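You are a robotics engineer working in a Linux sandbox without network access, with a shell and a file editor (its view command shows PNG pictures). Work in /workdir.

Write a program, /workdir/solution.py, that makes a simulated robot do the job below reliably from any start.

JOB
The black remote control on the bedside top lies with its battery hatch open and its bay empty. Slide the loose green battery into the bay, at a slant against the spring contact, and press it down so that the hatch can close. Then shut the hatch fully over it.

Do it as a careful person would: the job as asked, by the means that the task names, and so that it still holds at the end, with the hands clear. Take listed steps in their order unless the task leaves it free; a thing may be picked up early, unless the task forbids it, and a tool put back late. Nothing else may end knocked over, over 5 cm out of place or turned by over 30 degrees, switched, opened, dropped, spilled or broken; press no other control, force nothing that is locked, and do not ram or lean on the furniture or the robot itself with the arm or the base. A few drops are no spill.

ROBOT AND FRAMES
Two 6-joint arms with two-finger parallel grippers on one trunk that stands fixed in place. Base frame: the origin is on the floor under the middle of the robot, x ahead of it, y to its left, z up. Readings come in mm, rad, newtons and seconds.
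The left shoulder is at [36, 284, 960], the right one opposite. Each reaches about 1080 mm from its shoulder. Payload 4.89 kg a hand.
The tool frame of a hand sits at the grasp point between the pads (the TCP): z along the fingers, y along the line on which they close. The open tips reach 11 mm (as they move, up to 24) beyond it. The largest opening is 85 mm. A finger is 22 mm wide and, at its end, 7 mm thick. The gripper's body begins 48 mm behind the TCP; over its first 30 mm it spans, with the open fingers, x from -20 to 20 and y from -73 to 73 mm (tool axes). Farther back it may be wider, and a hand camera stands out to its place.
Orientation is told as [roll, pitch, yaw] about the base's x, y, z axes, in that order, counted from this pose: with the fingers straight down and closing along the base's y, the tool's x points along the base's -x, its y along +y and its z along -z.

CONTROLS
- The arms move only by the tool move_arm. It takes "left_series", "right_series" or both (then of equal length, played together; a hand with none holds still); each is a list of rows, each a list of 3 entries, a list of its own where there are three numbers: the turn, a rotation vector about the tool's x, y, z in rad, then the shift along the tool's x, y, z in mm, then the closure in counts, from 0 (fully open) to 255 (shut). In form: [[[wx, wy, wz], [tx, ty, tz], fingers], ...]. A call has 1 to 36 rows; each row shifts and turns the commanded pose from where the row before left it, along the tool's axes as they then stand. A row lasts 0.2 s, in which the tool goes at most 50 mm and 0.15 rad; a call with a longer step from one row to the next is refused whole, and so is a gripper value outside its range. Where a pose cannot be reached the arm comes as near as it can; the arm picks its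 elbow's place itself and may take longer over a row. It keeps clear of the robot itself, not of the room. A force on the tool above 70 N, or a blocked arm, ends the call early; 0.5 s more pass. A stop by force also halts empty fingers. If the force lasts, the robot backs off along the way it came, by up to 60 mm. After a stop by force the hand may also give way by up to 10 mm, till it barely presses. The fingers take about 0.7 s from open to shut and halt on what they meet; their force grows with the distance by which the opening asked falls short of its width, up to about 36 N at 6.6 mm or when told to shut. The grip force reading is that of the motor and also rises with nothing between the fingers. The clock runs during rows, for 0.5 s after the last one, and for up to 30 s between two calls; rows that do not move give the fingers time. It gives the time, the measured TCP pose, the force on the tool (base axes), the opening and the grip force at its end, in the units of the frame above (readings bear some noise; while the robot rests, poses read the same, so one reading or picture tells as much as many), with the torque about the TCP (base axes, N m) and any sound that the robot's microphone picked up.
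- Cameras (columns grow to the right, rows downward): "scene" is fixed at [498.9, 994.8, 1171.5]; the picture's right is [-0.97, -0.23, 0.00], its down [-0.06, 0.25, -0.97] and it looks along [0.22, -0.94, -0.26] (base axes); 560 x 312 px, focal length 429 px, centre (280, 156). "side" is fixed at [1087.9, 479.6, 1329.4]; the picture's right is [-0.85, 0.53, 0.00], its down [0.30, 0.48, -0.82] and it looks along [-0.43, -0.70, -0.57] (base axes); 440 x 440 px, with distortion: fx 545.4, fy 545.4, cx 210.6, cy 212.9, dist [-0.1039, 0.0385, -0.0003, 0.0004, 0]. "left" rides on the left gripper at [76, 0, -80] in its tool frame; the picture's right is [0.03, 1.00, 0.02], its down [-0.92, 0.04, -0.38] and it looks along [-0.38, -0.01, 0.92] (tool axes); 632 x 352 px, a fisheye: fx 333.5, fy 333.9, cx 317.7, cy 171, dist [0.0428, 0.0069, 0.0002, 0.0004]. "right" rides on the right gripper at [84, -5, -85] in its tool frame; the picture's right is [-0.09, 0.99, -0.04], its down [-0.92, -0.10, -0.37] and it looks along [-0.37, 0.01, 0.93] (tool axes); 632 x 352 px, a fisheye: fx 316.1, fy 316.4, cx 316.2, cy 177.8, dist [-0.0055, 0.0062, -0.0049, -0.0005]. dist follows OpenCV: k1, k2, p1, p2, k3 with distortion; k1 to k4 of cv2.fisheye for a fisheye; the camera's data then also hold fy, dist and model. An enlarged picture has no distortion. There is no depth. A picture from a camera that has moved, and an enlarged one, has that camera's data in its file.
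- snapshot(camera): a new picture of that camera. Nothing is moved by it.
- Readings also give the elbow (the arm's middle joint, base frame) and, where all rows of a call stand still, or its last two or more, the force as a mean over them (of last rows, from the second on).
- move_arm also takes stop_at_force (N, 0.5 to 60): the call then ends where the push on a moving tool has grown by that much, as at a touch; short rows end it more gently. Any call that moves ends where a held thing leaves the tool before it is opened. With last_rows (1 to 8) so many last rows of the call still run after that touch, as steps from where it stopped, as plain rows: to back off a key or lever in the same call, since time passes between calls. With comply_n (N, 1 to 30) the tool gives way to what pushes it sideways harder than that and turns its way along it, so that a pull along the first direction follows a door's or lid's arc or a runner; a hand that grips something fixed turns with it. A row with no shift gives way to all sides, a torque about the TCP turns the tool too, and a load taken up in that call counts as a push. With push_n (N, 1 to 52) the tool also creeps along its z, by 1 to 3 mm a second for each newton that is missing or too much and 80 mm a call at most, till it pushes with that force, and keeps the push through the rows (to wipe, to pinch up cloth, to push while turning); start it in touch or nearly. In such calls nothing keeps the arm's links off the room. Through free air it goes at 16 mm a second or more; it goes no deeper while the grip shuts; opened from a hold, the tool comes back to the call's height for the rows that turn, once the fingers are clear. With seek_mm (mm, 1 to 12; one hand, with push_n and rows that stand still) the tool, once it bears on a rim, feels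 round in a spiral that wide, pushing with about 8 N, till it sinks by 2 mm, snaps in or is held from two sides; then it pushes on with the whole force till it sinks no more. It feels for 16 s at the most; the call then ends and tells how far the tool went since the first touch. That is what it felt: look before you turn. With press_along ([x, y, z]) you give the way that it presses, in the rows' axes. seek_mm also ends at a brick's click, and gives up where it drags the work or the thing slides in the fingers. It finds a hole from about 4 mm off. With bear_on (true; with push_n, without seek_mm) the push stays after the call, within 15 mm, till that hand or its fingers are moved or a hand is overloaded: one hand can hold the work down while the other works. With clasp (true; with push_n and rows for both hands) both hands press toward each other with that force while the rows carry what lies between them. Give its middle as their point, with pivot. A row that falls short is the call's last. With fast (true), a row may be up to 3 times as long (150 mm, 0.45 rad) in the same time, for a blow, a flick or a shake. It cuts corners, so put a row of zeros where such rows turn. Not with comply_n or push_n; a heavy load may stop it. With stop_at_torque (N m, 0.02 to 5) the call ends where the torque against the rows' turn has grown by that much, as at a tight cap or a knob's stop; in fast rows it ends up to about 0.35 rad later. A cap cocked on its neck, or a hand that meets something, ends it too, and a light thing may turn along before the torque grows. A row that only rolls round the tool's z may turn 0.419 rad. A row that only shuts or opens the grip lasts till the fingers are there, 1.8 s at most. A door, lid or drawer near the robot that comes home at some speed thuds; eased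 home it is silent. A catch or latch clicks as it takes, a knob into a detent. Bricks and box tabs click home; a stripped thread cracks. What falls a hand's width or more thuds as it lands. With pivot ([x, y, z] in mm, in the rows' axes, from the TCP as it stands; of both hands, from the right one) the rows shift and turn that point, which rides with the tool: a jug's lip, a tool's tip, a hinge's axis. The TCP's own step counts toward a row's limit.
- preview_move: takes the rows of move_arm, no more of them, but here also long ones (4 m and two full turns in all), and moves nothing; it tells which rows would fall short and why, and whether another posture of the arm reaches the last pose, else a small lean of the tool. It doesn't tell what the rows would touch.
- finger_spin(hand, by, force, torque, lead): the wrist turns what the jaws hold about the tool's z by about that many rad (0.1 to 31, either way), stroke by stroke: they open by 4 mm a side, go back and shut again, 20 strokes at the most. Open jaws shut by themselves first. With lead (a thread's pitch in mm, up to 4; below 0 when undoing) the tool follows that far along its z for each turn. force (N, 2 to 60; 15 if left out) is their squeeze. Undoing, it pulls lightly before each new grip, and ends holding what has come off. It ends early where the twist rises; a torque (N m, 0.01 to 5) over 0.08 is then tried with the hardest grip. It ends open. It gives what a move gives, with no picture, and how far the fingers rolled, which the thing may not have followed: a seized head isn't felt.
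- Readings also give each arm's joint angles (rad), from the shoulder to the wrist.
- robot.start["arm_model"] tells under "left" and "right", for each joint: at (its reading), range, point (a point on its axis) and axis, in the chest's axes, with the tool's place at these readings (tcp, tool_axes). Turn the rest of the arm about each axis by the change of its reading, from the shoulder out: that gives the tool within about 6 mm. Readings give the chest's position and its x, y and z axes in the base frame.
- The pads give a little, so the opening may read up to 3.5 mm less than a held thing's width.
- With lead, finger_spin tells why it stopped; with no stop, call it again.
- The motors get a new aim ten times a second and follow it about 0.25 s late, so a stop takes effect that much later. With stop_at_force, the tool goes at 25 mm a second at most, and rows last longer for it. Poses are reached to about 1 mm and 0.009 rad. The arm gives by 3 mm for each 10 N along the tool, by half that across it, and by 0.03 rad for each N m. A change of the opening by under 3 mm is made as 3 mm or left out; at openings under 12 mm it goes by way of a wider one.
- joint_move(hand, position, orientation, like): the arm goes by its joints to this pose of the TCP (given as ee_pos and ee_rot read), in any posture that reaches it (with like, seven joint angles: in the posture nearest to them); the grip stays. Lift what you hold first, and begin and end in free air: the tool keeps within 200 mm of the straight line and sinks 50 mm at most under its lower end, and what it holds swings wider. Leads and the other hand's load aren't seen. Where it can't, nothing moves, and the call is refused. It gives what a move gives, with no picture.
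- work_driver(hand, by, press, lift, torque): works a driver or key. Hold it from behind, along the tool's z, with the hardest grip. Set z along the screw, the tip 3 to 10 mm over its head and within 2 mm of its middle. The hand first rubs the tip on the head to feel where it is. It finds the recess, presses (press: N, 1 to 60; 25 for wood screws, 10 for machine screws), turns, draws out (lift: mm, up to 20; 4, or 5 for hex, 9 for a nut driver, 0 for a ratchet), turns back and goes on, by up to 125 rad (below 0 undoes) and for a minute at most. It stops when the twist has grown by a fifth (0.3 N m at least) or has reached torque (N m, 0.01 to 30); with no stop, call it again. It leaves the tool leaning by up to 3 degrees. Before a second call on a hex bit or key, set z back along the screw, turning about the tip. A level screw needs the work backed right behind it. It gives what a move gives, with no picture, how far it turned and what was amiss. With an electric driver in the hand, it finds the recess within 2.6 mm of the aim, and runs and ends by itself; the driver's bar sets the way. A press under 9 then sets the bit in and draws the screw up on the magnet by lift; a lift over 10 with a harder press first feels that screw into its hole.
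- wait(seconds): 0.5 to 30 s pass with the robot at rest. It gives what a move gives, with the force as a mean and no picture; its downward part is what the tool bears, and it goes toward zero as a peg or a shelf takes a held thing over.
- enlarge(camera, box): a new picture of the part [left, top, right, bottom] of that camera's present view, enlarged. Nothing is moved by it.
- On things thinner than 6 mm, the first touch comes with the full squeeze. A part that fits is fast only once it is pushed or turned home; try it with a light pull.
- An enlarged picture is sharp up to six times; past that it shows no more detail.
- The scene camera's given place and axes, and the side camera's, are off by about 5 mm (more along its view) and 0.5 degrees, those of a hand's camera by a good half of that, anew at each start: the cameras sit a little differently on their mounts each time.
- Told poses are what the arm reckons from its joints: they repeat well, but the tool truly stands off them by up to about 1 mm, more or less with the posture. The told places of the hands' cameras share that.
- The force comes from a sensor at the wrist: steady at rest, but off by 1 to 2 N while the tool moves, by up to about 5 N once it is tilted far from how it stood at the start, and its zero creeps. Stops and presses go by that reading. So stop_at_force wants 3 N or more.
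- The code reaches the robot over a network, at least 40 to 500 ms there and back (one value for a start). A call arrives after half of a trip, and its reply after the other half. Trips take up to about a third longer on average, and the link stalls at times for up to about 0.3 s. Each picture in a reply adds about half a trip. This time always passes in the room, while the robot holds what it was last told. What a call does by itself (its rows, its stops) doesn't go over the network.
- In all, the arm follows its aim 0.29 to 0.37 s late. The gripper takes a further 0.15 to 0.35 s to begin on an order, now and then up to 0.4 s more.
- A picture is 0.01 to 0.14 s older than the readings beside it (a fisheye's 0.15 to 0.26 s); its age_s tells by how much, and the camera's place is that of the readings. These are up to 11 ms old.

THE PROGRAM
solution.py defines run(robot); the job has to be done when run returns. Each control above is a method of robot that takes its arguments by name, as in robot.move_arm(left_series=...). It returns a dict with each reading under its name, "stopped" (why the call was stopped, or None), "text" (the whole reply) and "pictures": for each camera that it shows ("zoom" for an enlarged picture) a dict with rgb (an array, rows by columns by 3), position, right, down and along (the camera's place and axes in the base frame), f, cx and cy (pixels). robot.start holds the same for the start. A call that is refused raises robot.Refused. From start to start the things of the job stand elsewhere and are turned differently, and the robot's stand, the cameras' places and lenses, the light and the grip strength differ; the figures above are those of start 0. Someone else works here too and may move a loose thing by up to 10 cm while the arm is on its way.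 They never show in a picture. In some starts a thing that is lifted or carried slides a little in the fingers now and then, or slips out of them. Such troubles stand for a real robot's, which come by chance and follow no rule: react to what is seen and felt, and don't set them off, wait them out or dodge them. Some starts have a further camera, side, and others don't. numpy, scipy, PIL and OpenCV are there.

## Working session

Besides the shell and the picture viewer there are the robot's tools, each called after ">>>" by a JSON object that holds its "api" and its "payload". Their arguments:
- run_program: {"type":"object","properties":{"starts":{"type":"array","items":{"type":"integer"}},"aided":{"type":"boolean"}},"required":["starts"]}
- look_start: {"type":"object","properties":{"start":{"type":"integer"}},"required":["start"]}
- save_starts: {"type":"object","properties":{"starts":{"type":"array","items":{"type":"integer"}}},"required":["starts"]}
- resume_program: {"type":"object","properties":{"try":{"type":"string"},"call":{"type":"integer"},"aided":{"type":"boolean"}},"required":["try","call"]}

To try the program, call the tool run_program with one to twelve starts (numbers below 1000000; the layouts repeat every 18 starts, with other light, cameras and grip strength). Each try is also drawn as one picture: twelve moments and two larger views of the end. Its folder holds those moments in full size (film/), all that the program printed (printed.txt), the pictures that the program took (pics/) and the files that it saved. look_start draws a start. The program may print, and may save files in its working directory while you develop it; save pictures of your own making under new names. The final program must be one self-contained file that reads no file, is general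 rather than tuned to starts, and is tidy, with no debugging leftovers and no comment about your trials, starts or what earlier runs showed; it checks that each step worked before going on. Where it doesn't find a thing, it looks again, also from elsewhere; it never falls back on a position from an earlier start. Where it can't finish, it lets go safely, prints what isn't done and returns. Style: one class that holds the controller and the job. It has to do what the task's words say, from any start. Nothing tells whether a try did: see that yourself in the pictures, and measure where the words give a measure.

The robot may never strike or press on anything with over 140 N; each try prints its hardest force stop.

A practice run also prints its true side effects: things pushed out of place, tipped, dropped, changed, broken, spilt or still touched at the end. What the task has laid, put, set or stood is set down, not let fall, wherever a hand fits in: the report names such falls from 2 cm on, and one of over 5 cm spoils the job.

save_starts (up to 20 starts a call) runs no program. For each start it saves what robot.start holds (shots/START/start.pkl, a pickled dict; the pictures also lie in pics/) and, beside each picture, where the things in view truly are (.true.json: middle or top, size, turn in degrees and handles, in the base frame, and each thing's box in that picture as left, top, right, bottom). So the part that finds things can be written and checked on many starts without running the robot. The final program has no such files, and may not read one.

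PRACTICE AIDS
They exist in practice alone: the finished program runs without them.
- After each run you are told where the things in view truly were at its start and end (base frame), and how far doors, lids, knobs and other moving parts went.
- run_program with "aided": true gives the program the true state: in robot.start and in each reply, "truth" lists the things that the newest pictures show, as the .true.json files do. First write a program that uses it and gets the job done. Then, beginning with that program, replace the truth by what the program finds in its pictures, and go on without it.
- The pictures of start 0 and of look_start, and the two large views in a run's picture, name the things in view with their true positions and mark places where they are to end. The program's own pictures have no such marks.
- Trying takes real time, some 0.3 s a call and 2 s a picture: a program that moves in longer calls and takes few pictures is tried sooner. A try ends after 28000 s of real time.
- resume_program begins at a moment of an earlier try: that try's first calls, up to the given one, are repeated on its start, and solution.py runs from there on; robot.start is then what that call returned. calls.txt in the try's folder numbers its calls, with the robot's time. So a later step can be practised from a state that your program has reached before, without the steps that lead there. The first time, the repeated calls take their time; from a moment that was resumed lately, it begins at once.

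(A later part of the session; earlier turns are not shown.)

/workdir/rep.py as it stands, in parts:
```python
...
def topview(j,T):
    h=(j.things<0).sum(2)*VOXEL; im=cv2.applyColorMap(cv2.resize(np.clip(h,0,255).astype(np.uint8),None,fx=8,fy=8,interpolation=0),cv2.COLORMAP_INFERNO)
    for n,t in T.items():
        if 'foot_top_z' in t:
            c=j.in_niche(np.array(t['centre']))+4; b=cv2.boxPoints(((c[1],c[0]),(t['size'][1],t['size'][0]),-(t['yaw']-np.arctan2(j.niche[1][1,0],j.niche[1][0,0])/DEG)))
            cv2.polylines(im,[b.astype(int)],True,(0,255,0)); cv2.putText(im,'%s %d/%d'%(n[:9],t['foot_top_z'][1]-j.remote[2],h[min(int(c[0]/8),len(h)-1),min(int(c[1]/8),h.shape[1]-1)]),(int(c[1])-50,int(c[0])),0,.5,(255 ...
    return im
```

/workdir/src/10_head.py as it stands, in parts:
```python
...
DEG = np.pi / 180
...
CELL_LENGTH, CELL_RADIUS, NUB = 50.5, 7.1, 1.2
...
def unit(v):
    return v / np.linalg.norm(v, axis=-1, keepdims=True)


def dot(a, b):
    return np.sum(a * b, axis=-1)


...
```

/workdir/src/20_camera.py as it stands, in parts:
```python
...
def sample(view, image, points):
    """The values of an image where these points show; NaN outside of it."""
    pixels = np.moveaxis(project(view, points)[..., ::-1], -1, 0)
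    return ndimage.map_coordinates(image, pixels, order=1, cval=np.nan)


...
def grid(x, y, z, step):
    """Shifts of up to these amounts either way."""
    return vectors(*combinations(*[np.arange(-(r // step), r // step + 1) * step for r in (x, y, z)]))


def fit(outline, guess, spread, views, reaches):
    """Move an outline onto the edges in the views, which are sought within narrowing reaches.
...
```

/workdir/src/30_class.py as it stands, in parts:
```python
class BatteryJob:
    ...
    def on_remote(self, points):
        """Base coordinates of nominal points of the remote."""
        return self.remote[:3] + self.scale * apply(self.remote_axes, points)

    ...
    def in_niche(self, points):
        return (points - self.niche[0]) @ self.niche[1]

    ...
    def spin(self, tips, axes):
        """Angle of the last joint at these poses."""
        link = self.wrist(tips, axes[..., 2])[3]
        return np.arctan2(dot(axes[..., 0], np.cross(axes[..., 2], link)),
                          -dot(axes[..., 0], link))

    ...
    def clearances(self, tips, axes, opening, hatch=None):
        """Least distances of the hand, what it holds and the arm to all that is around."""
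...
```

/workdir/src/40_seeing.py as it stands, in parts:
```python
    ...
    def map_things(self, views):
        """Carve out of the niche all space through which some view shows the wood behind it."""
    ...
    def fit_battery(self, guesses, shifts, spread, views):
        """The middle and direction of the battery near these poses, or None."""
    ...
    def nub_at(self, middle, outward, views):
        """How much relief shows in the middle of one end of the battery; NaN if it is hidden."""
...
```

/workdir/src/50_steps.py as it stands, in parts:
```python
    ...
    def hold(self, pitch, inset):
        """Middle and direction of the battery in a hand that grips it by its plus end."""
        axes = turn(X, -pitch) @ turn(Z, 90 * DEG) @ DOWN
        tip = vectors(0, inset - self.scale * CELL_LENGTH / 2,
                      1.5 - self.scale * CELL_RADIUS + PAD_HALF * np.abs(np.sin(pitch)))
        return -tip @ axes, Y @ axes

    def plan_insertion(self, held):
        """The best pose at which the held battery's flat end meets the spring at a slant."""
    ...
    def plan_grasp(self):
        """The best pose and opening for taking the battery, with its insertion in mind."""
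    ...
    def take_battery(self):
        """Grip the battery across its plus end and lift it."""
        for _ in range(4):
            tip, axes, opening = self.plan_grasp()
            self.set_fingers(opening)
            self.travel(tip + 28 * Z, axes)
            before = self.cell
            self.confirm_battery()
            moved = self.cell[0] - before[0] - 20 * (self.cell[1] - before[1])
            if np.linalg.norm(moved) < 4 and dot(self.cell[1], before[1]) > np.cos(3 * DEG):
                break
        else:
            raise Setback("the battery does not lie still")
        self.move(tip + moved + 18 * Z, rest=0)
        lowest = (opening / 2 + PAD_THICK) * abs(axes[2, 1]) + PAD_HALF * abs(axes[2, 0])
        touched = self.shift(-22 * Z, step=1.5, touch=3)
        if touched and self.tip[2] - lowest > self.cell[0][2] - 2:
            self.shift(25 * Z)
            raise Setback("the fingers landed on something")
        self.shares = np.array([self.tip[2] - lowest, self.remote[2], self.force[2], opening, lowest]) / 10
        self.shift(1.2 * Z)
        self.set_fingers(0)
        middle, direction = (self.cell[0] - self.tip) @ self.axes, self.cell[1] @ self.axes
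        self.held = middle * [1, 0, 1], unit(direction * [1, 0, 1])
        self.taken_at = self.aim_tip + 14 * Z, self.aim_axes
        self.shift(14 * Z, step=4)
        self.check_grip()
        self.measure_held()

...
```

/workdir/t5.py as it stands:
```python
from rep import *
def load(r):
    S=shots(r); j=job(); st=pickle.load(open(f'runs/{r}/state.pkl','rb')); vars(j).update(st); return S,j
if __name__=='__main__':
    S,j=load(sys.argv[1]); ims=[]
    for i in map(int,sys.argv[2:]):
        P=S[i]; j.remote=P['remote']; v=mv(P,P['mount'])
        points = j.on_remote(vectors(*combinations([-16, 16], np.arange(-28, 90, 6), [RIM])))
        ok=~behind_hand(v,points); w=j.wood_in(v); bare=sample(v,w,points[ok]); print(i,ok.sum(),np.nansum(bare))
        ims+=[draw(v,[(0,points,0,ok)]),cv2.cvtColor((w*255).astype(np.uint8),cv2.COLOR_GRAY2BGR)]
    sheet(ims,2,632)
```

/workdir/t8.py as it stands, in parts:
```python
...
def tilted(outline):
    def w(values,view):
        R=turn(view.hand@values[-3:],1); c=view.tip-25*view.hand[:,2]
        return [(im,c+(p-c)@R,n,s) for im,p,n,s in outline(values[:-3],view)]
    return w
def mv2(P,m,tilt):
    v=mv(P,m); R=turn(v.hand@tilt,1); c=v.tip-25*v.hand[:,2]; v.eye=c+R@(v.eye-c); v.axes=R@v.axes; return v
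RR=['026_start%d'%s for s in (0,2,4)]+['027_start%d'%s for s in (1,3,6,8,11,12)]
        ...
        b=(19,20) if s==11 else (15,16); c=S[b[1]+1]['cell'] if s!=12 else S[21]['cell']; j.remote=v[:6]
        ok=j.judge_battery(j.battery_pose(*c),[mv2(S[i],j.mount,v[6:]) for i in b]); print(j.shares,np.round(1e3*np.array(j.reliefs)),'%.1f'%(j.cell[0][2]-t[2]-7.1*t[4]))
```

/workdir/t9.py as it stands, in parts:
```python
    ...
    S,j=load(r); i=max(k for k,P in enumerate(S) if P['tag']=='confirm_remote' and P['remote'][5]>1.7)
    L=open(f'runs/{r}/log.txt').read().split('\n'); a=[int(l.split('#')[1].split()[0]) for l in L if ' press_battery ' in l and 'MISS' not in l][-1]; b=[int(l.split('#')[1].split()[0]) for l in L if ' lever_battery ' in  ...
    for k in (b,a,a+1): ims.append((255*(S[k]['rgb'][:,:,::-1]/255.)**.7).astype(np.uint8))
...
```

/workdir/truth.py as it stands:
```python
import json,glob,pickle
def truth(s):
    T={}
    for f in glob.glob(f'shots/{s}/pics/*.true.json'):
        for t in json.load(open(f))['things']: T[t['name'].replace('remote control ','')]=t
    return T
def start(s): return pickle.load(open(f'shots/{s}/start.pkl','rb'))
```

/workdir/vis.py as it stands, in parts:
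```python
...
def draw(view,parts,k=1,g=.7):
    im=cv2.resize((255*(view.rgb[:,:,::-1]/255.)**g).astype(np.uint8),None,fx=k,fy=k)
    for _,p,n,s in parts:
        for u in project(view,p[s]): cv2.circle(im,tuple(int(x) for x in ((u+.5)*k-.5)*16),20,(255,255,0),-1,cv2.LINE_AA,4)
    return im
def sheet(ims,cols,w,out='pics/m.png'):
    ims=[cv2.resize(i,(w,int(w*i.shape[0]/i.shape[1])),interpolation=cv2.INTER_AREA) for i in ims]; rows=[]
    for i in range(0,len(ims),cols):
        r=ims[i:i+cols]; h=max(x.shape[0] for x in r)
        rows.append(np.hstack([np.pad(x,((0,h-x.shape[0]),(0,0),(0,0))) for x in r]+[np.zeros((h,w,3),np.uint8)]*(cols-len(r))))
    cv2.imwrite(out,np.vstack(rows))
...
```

View /workdir/pics/m.png

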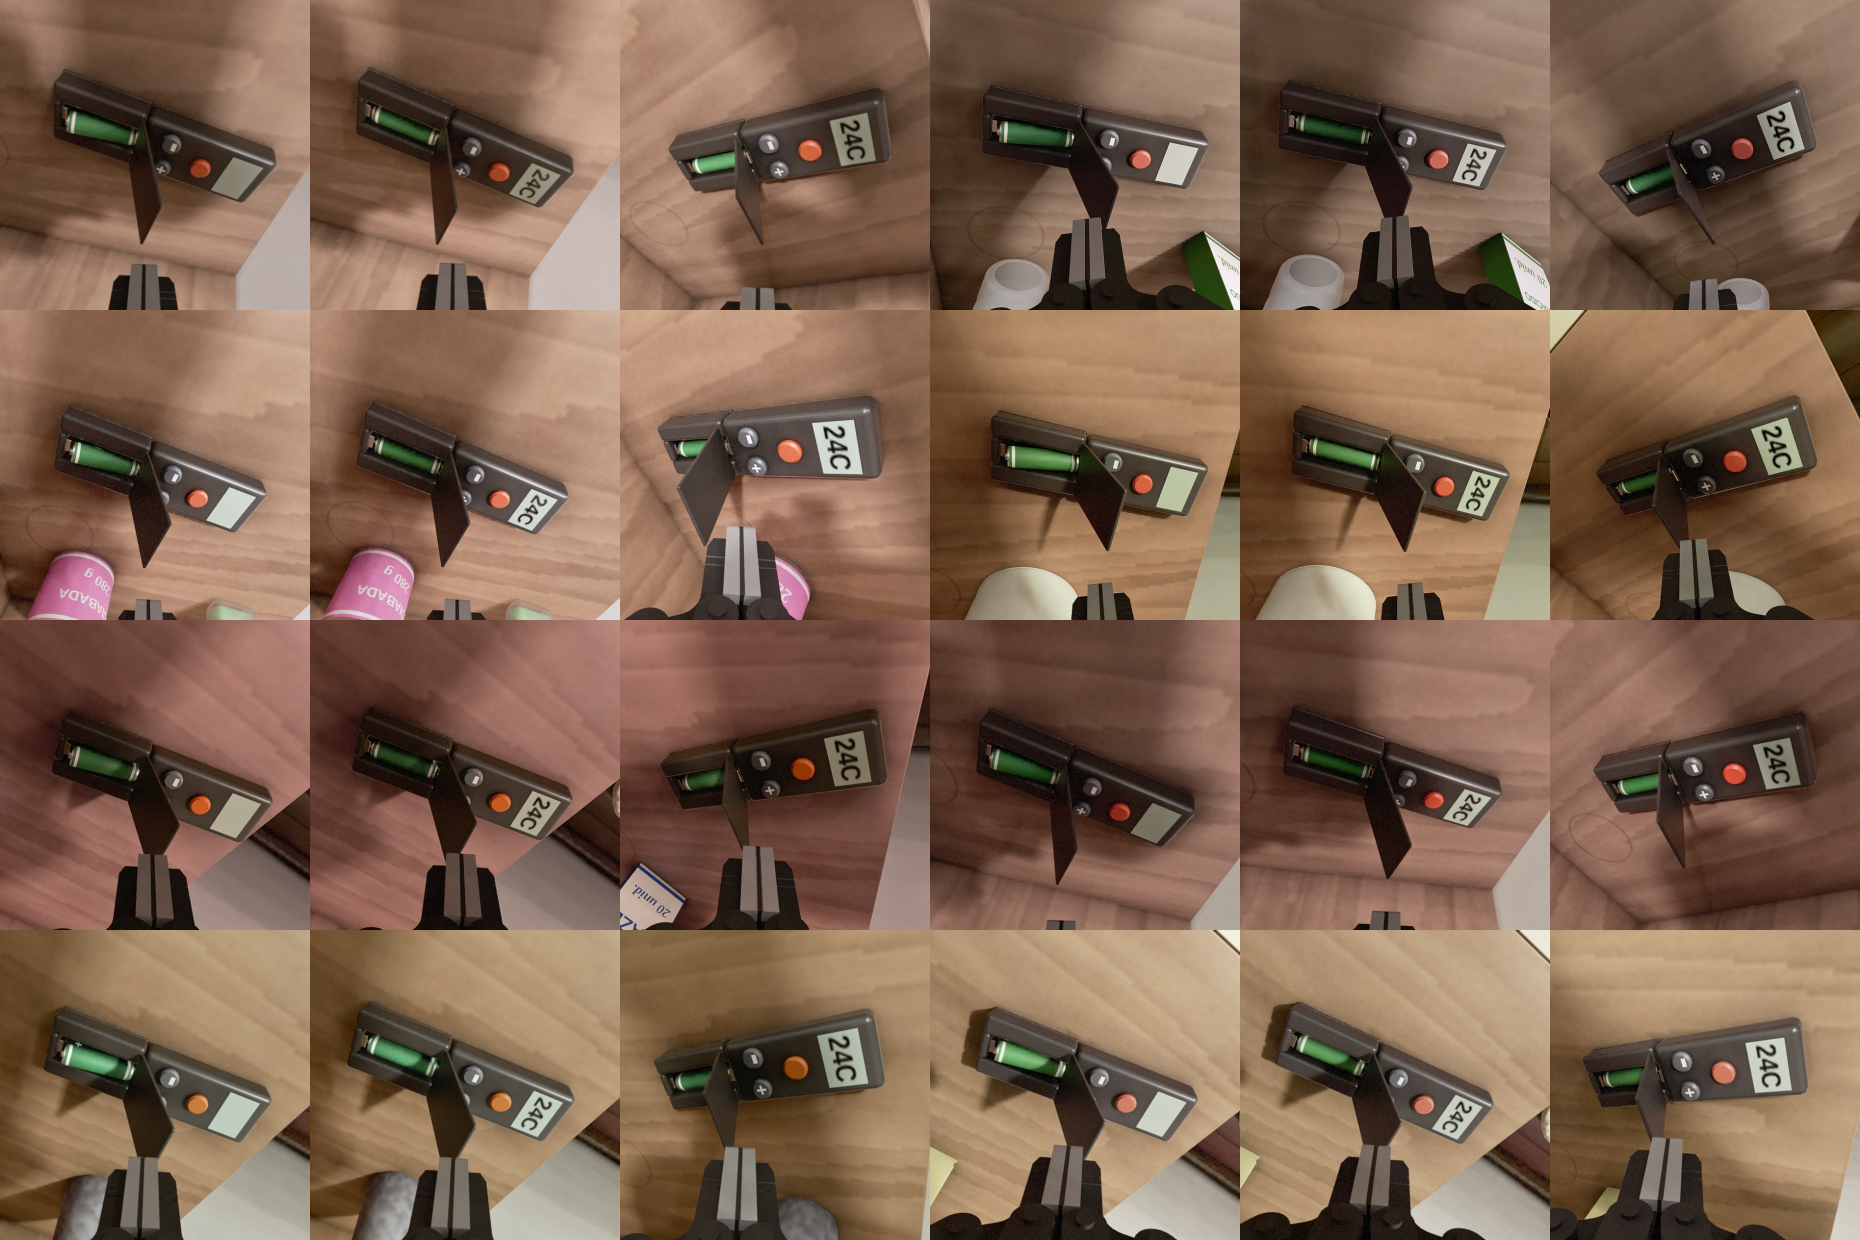

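```bash
cd /workdir && cat > t10.py <<'E'
from t8 import *
D=[]
for r in RR:
    s=int(r.split('start')[1]); S,j=load(r); k=.015
    V=[mv(S[i],j.mount) for i in range(4,15)]
    v,sh=fit(tilted(remote_outline),np.r_[S[15]['remote'],0,0,0],[8,8,8,.1,.1,.1,k,k,k],V,(2,1,1,.5)); j.remote=v[:6]
    L=open(f'runs/{r}/log.txt').read().split('\n'); n=0
    for l in L:
        if ('judge_battery' in l or 'confirm_battery  ' in l) and l.count('[')==3:
            n+=1
            if n>9: break
            i=int(l.split('#')[1].split()[0]); p=np.array(l.split('[')[1].split(']')[0].split(),float); yaw=float(l.split(']')[1].split()[0])*DEG
            VV=[mv2(S[q],j.mount,v[6:]) for q in ((i-2,i-1) if 'judge' in l else (i-1,))]
            c=j.fit_battery([np.r_[p,yaw,j.scale,0]],grid(2.4,2.4,0,1.2),[5,5,5 if 'judge' in l else .01,.2,1e-4,1e-4],VV)
            for w in VV:
                for side in (1,-1):
                    out=side*c[1]; end=c[0]+j.scale*(NUB/2*c[1]+(CELL_LENGTH-NUB)/2*out); cs=dot(unit(w.eye-end),out)
                    if cs>.15:
                        across=unit(np.cross(out,Z)); u,vv=np.meshgrid(*[np.linspace(-9,9,73)]*2); pts=end+u[...,None]*across-vv[...,None]*np.cross(across,out)
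                        D.append((side,cs,s,'judge' in l,sample(w,w.bright,pts),j.nub_at(c[0],out,[w]),j.nub_at(c[0]+j.scale*NUB/2*c[1],out,[w])))
pickle.dump(D,open('nubs.pkl','wb'))
D.sort(key=lambda d:d[:2]); ims=[]
for side,cs,s,ju,im,a,b in D:
    im=cv2.cvtColor(cv2.resize(np.clip(128+160*(np.nan_to_num(im)-np.nanmedian(im[20:53,20:53])),0,255).astype(np.uint8),(140,140)),cv2.COLOR_GRAY2BGR)
    cv2.putText(im,'%d%s c%.2f'%(s,'' if ju else 'H',cs),(2,12),0,.45,(0,255,255)); cv2.putText(im,'%.0f %.0f'%(a*1e3,b*1e3),(2,134),0,.5,(0,0,255) if side<0 else (0,255,0),2); ims.append(im)
sheet(ims,10,140)
E
python t10.py
```

```text
(no output)
```

View /workdir/pics/m.png

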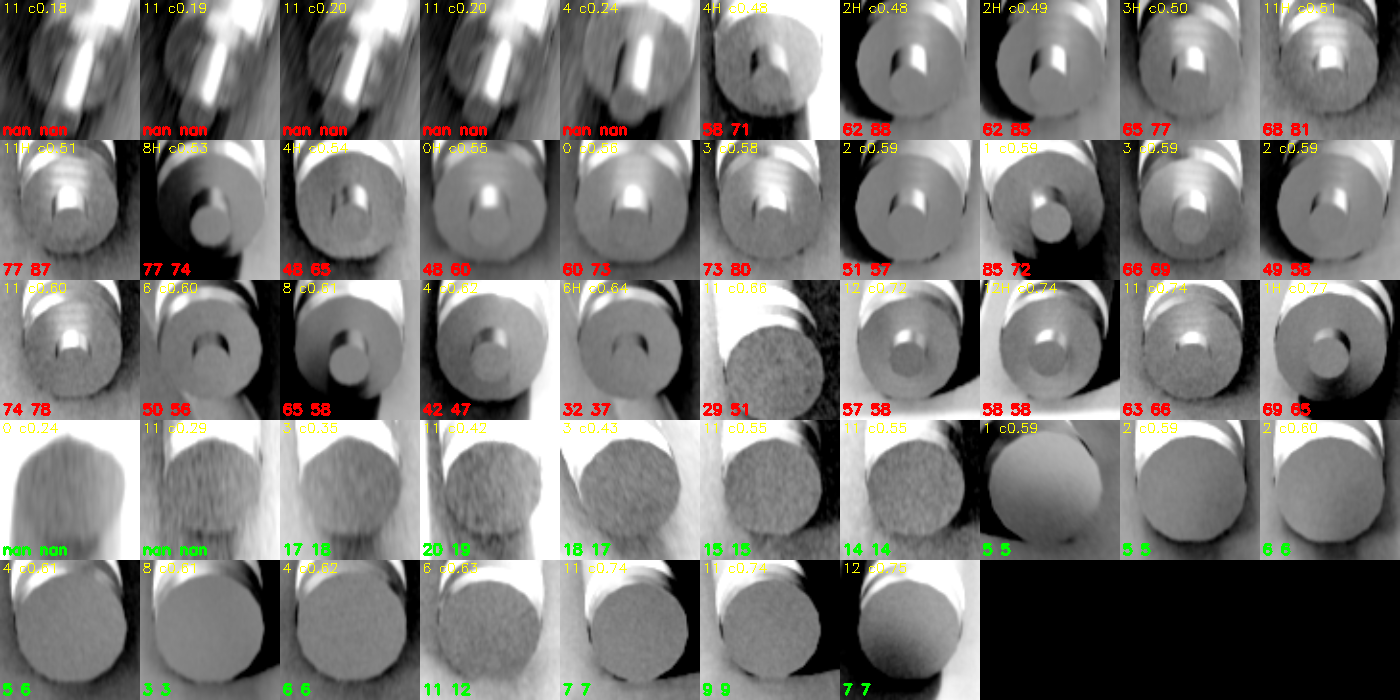

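```bash
cd /workdir && cat > t11.py <<'E'
from vis import *
D=pickle.load(open('nubs.pkl','rb')); u,v=np.meshgrid(*[np.linspace(-9,9,73)]*2)
D=[d for d in D if not(d[0]<0 and d[2]==11 and abs(d[1]-.66)<.01)]
def lap(s,R=3.3,H=4):
    def f(im):
        m=np.abs(u[0])<=H; p=im[np.ix_(m,m)]; return np.abs(ndimage.gaussian_laplace(p-p.mean(),s*4,mode='nearest')*(s*4)**2)[np.hypot(u,v)[np.ix_(m,m)]<R].mean()
    return f
def quad(s,R):
    def f(im):
        m=np.hypot(u,v)<R; p=ndimage.gaussian_filter(im,s*4)[m]; A=np.c_[np.ones(m.sum()),u[m],v[m],u[m]**2,v[m]**2,u[m]*v[m]]; return (p-A@np.linalg.lstsq(A,p,rcond=None)[0]).std()
    return f
for n,f in dict(l5=lap(.5),l75=lap(.75),l1=lap(1),l1s=lap(1,2.5),l75s=lap(.75,2.5),l125=lap(1.25,2.5),q5=quad(.5,3.5),q7=quad(.7,3.5),q74=quad(.7,4)).items():
    P=np.sort([1e3*f(d[4]) for d in D if d[0]<0]); F=np.sort([1e3*f(d[4]) for d in D if d[0]>0]); print(n,P[:5].round(),np.median(P).round(),'|',F[-5:].round(),np.median(F).round(),'ratio %.1f'%(P[0]/F[-1]),end='  ')
    sh=lambda im,a,b: np.roll(im,(a,b),(0,1))
    print('shifted 1.5mm',round(min(1e3*f(sh(d[4],*k)) for d in D if d[0]<0 and d[1]>.3 for k in((6,0),(-6,0),(0,4)))),round(max(1e3*f(sh(d[4],*k)) for d in D if d[0]>0 and d[1]>.3 for k in((6,0),(-6,0),(0,4)))))
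E
python t11.py
```

```text
l5 [37. 47. 57. 57. 57.] 71.0 | [15. 16. 17. 18. 19.] 9.0 ratio 1.9  shifted 1.5mm 28 22
l75 [41. 58. 62. 67. 69.] 97.0 | [12. 13. 14. 16. 17.] 8.0 ratio 2.4  shifted 1.5mm 32 20
l1 [41. 60. 63. 79. 81.] 111.0 | [11. 12. 14. 16. 17.] 8.0 ratio 2.4  shifted 1.5mm 33 23
l1s [54. 66. 83. 89. 94.] 136.0 | [11. 12. 13. 15. 19.] 8.0 ratio 2.8  shifted 1.5mm 28 18
l75s [55. 68. 82. 84. 84.] 123.0 | [11. 13. 15. 16. 18.] 8.0 ratio 3.0  shifted 1.5mm 24 20
l125 [48. 59. 76. 88. 96.] 135.0 | [13. 15. 16. 18. 20.] 8.0 ratio 2.4  shifted 1.5mm 29 22
q5 [64. 76. 88. 94. 96.] 146.0 | [12. 14. 15. 16. 19.] 7.0 ratio 3.4  shifted 1.5mm 49 20
q7 [45. 54. 61. 69. 71.] 110.0 | [ 9.  9.  9. 11. 13.] 6.0 ratio 3.4  shifted 1.5mm 33 14
q74 [46. 57. 62. 81. 83.] 114.0 | [ 9.  9. 11. 13. 15.] 8.0 ratio 3.1  shifted 1.5mm 38 23
```

```bash
cd /workdir && cat > t12.py <<'E'
from t8 import *
for r in ('027_start1','027_start12','027_start8'):
    S,j=load(r); P=[P for P in S if P['tag']=='confirm_battery'][0]; j.remote=P['remote']; j.cell=P['cell']; t0=time.time()
    tip,axes,op=j.plan_grasp(); print(r,time.time()-t0,op,{k:round(float(v),2) for k,v in j.clearances(tip,axes,op).items()},(j.cell[0]-tip)@axes,j.cell[1]@axes,j.spin(tip,axes))
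    for pitch in (-25,-15,-5,5,15): print('  ',pitch,np.round(j.plan_insertion(j.hold(pitch*DEG,8))[2:],2),end='')
    print(); print(start(0)['arm_model']['left']['range'])
E
python t12.py
```

```text
027_start1 0.5772721767425537 30 {'top': 2.56, 'wrist': 36.06, 'body': 27.73, 'hatch': 20.48, 'keys': 26.75, 'wall': 204.07, 'shelf': 82.54, 'things': 6.71, 'reach': 106.66, 'spin': 0.25} [-21.38   0.     8.4 ] [-0.9   0.14  0.42] -2.7998912834615535
   -25 [1.79 0.  ]   -15 [1.72 1.75]   -5 [1.29 4.  ]   5 [0.3 4. ]   15 [-1.72  2.  ]
[[-2.96706, 2.96706], [-1.65806, 1.95477], [0.0, 0.0], [0.03491, 2.86234], [-1.15192, 4.76475], [-2.96706, 2.96706], [-3.05433, 3.05433]]
027_start12 0.5409390926361084 30 {'top': 2.58, 'wrist': 36.08, 'body': 53.05, 'hatch': 122.53, 'keys': 87.3, 'wall': 304.73, 'shelf': 188.98, 'things': 4.62, 'reach': 227.1, 'spin': 1.31} [-18.86   0.     7.99] [-0.9   0.14  0.42] -1.7406067342988534
   -25 [1.9  8.75]   -15 [1.26 7.25]   -5 [1.01 6.  ]   5 [-0.18  4.  ]   15 [-1.49  0.  ]
[[-2.96706, 2.96706], [-1.65806, 1.95477], [0.0, 0.0], [0.03491, 2.86234], [-1.15192, 4.76475], [-2.96706, 2.96706], [-3.05433, 3.05433]]
027_start8 0.5206124782562256 30 {'top': 1.58, 'wrist': 35.58, 'body': 41.52, 'hatch': 22.45, 'keys': 42.04, 'wall': 139.03, 'shelf': 107.85, 'things': 136.15, 'reach': 138.19, 'spin': 1.51} [-22.11   0.    -5.84] [-1.  0. -0.] 1.5443385347165237
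   -25 [2.16 8.75]   -15 [2.18 9.25]   -5 [1.8 6. ]   5 [0.3  7.75]   15 [-1.61  0.  ]
[[-2.96706, 2.96706], [-1.65806, 1.95477], [0.0, 0.0], [0.03491, 2.86234], [-1.15192, 4.76475], [-2.96706, 2.96706], [-3.05433, 3.05433]]
```

```bash
cd /workdir && cat > t13.py <<'E'
from t8 import *
ims=[]
for r in sys.argv[1:]:
    S,j=load(r); j.remote=S[15]['remote']; V=[mv(S[i],j.mount) for i in range(4,13)]; j.map_things(V)
    im=topview(j,{}); c=[P['cell'] for P in S if P['cell'] is not None][0]
    for p,col in ((c[0],(0,255,0)),(j.on_remote([0,-30,0]),(255,255,255)),(j.on_remote([0,120,0]),(255,255,255))): q=j.in_niche(p)+4; cv2.circle(im,(int(q[1]),int(q[0])),6,col,1)
    cv2.putText(im,r,(3,16),0,.6,(0,255,255),1)
    ims+=[cv2.resize(im,(330,352))[:,:],draw(V[4],[]),draw(V[8],[])]
cv2.imwrite('pics/m.png',np.vstack([np.hstack(ims[i:i+3]) for i in range(0,len(ims),3)]))
E
python t13.py 027_start1 027_start12 026_start0 027_start3
```

```text
(no output)
```

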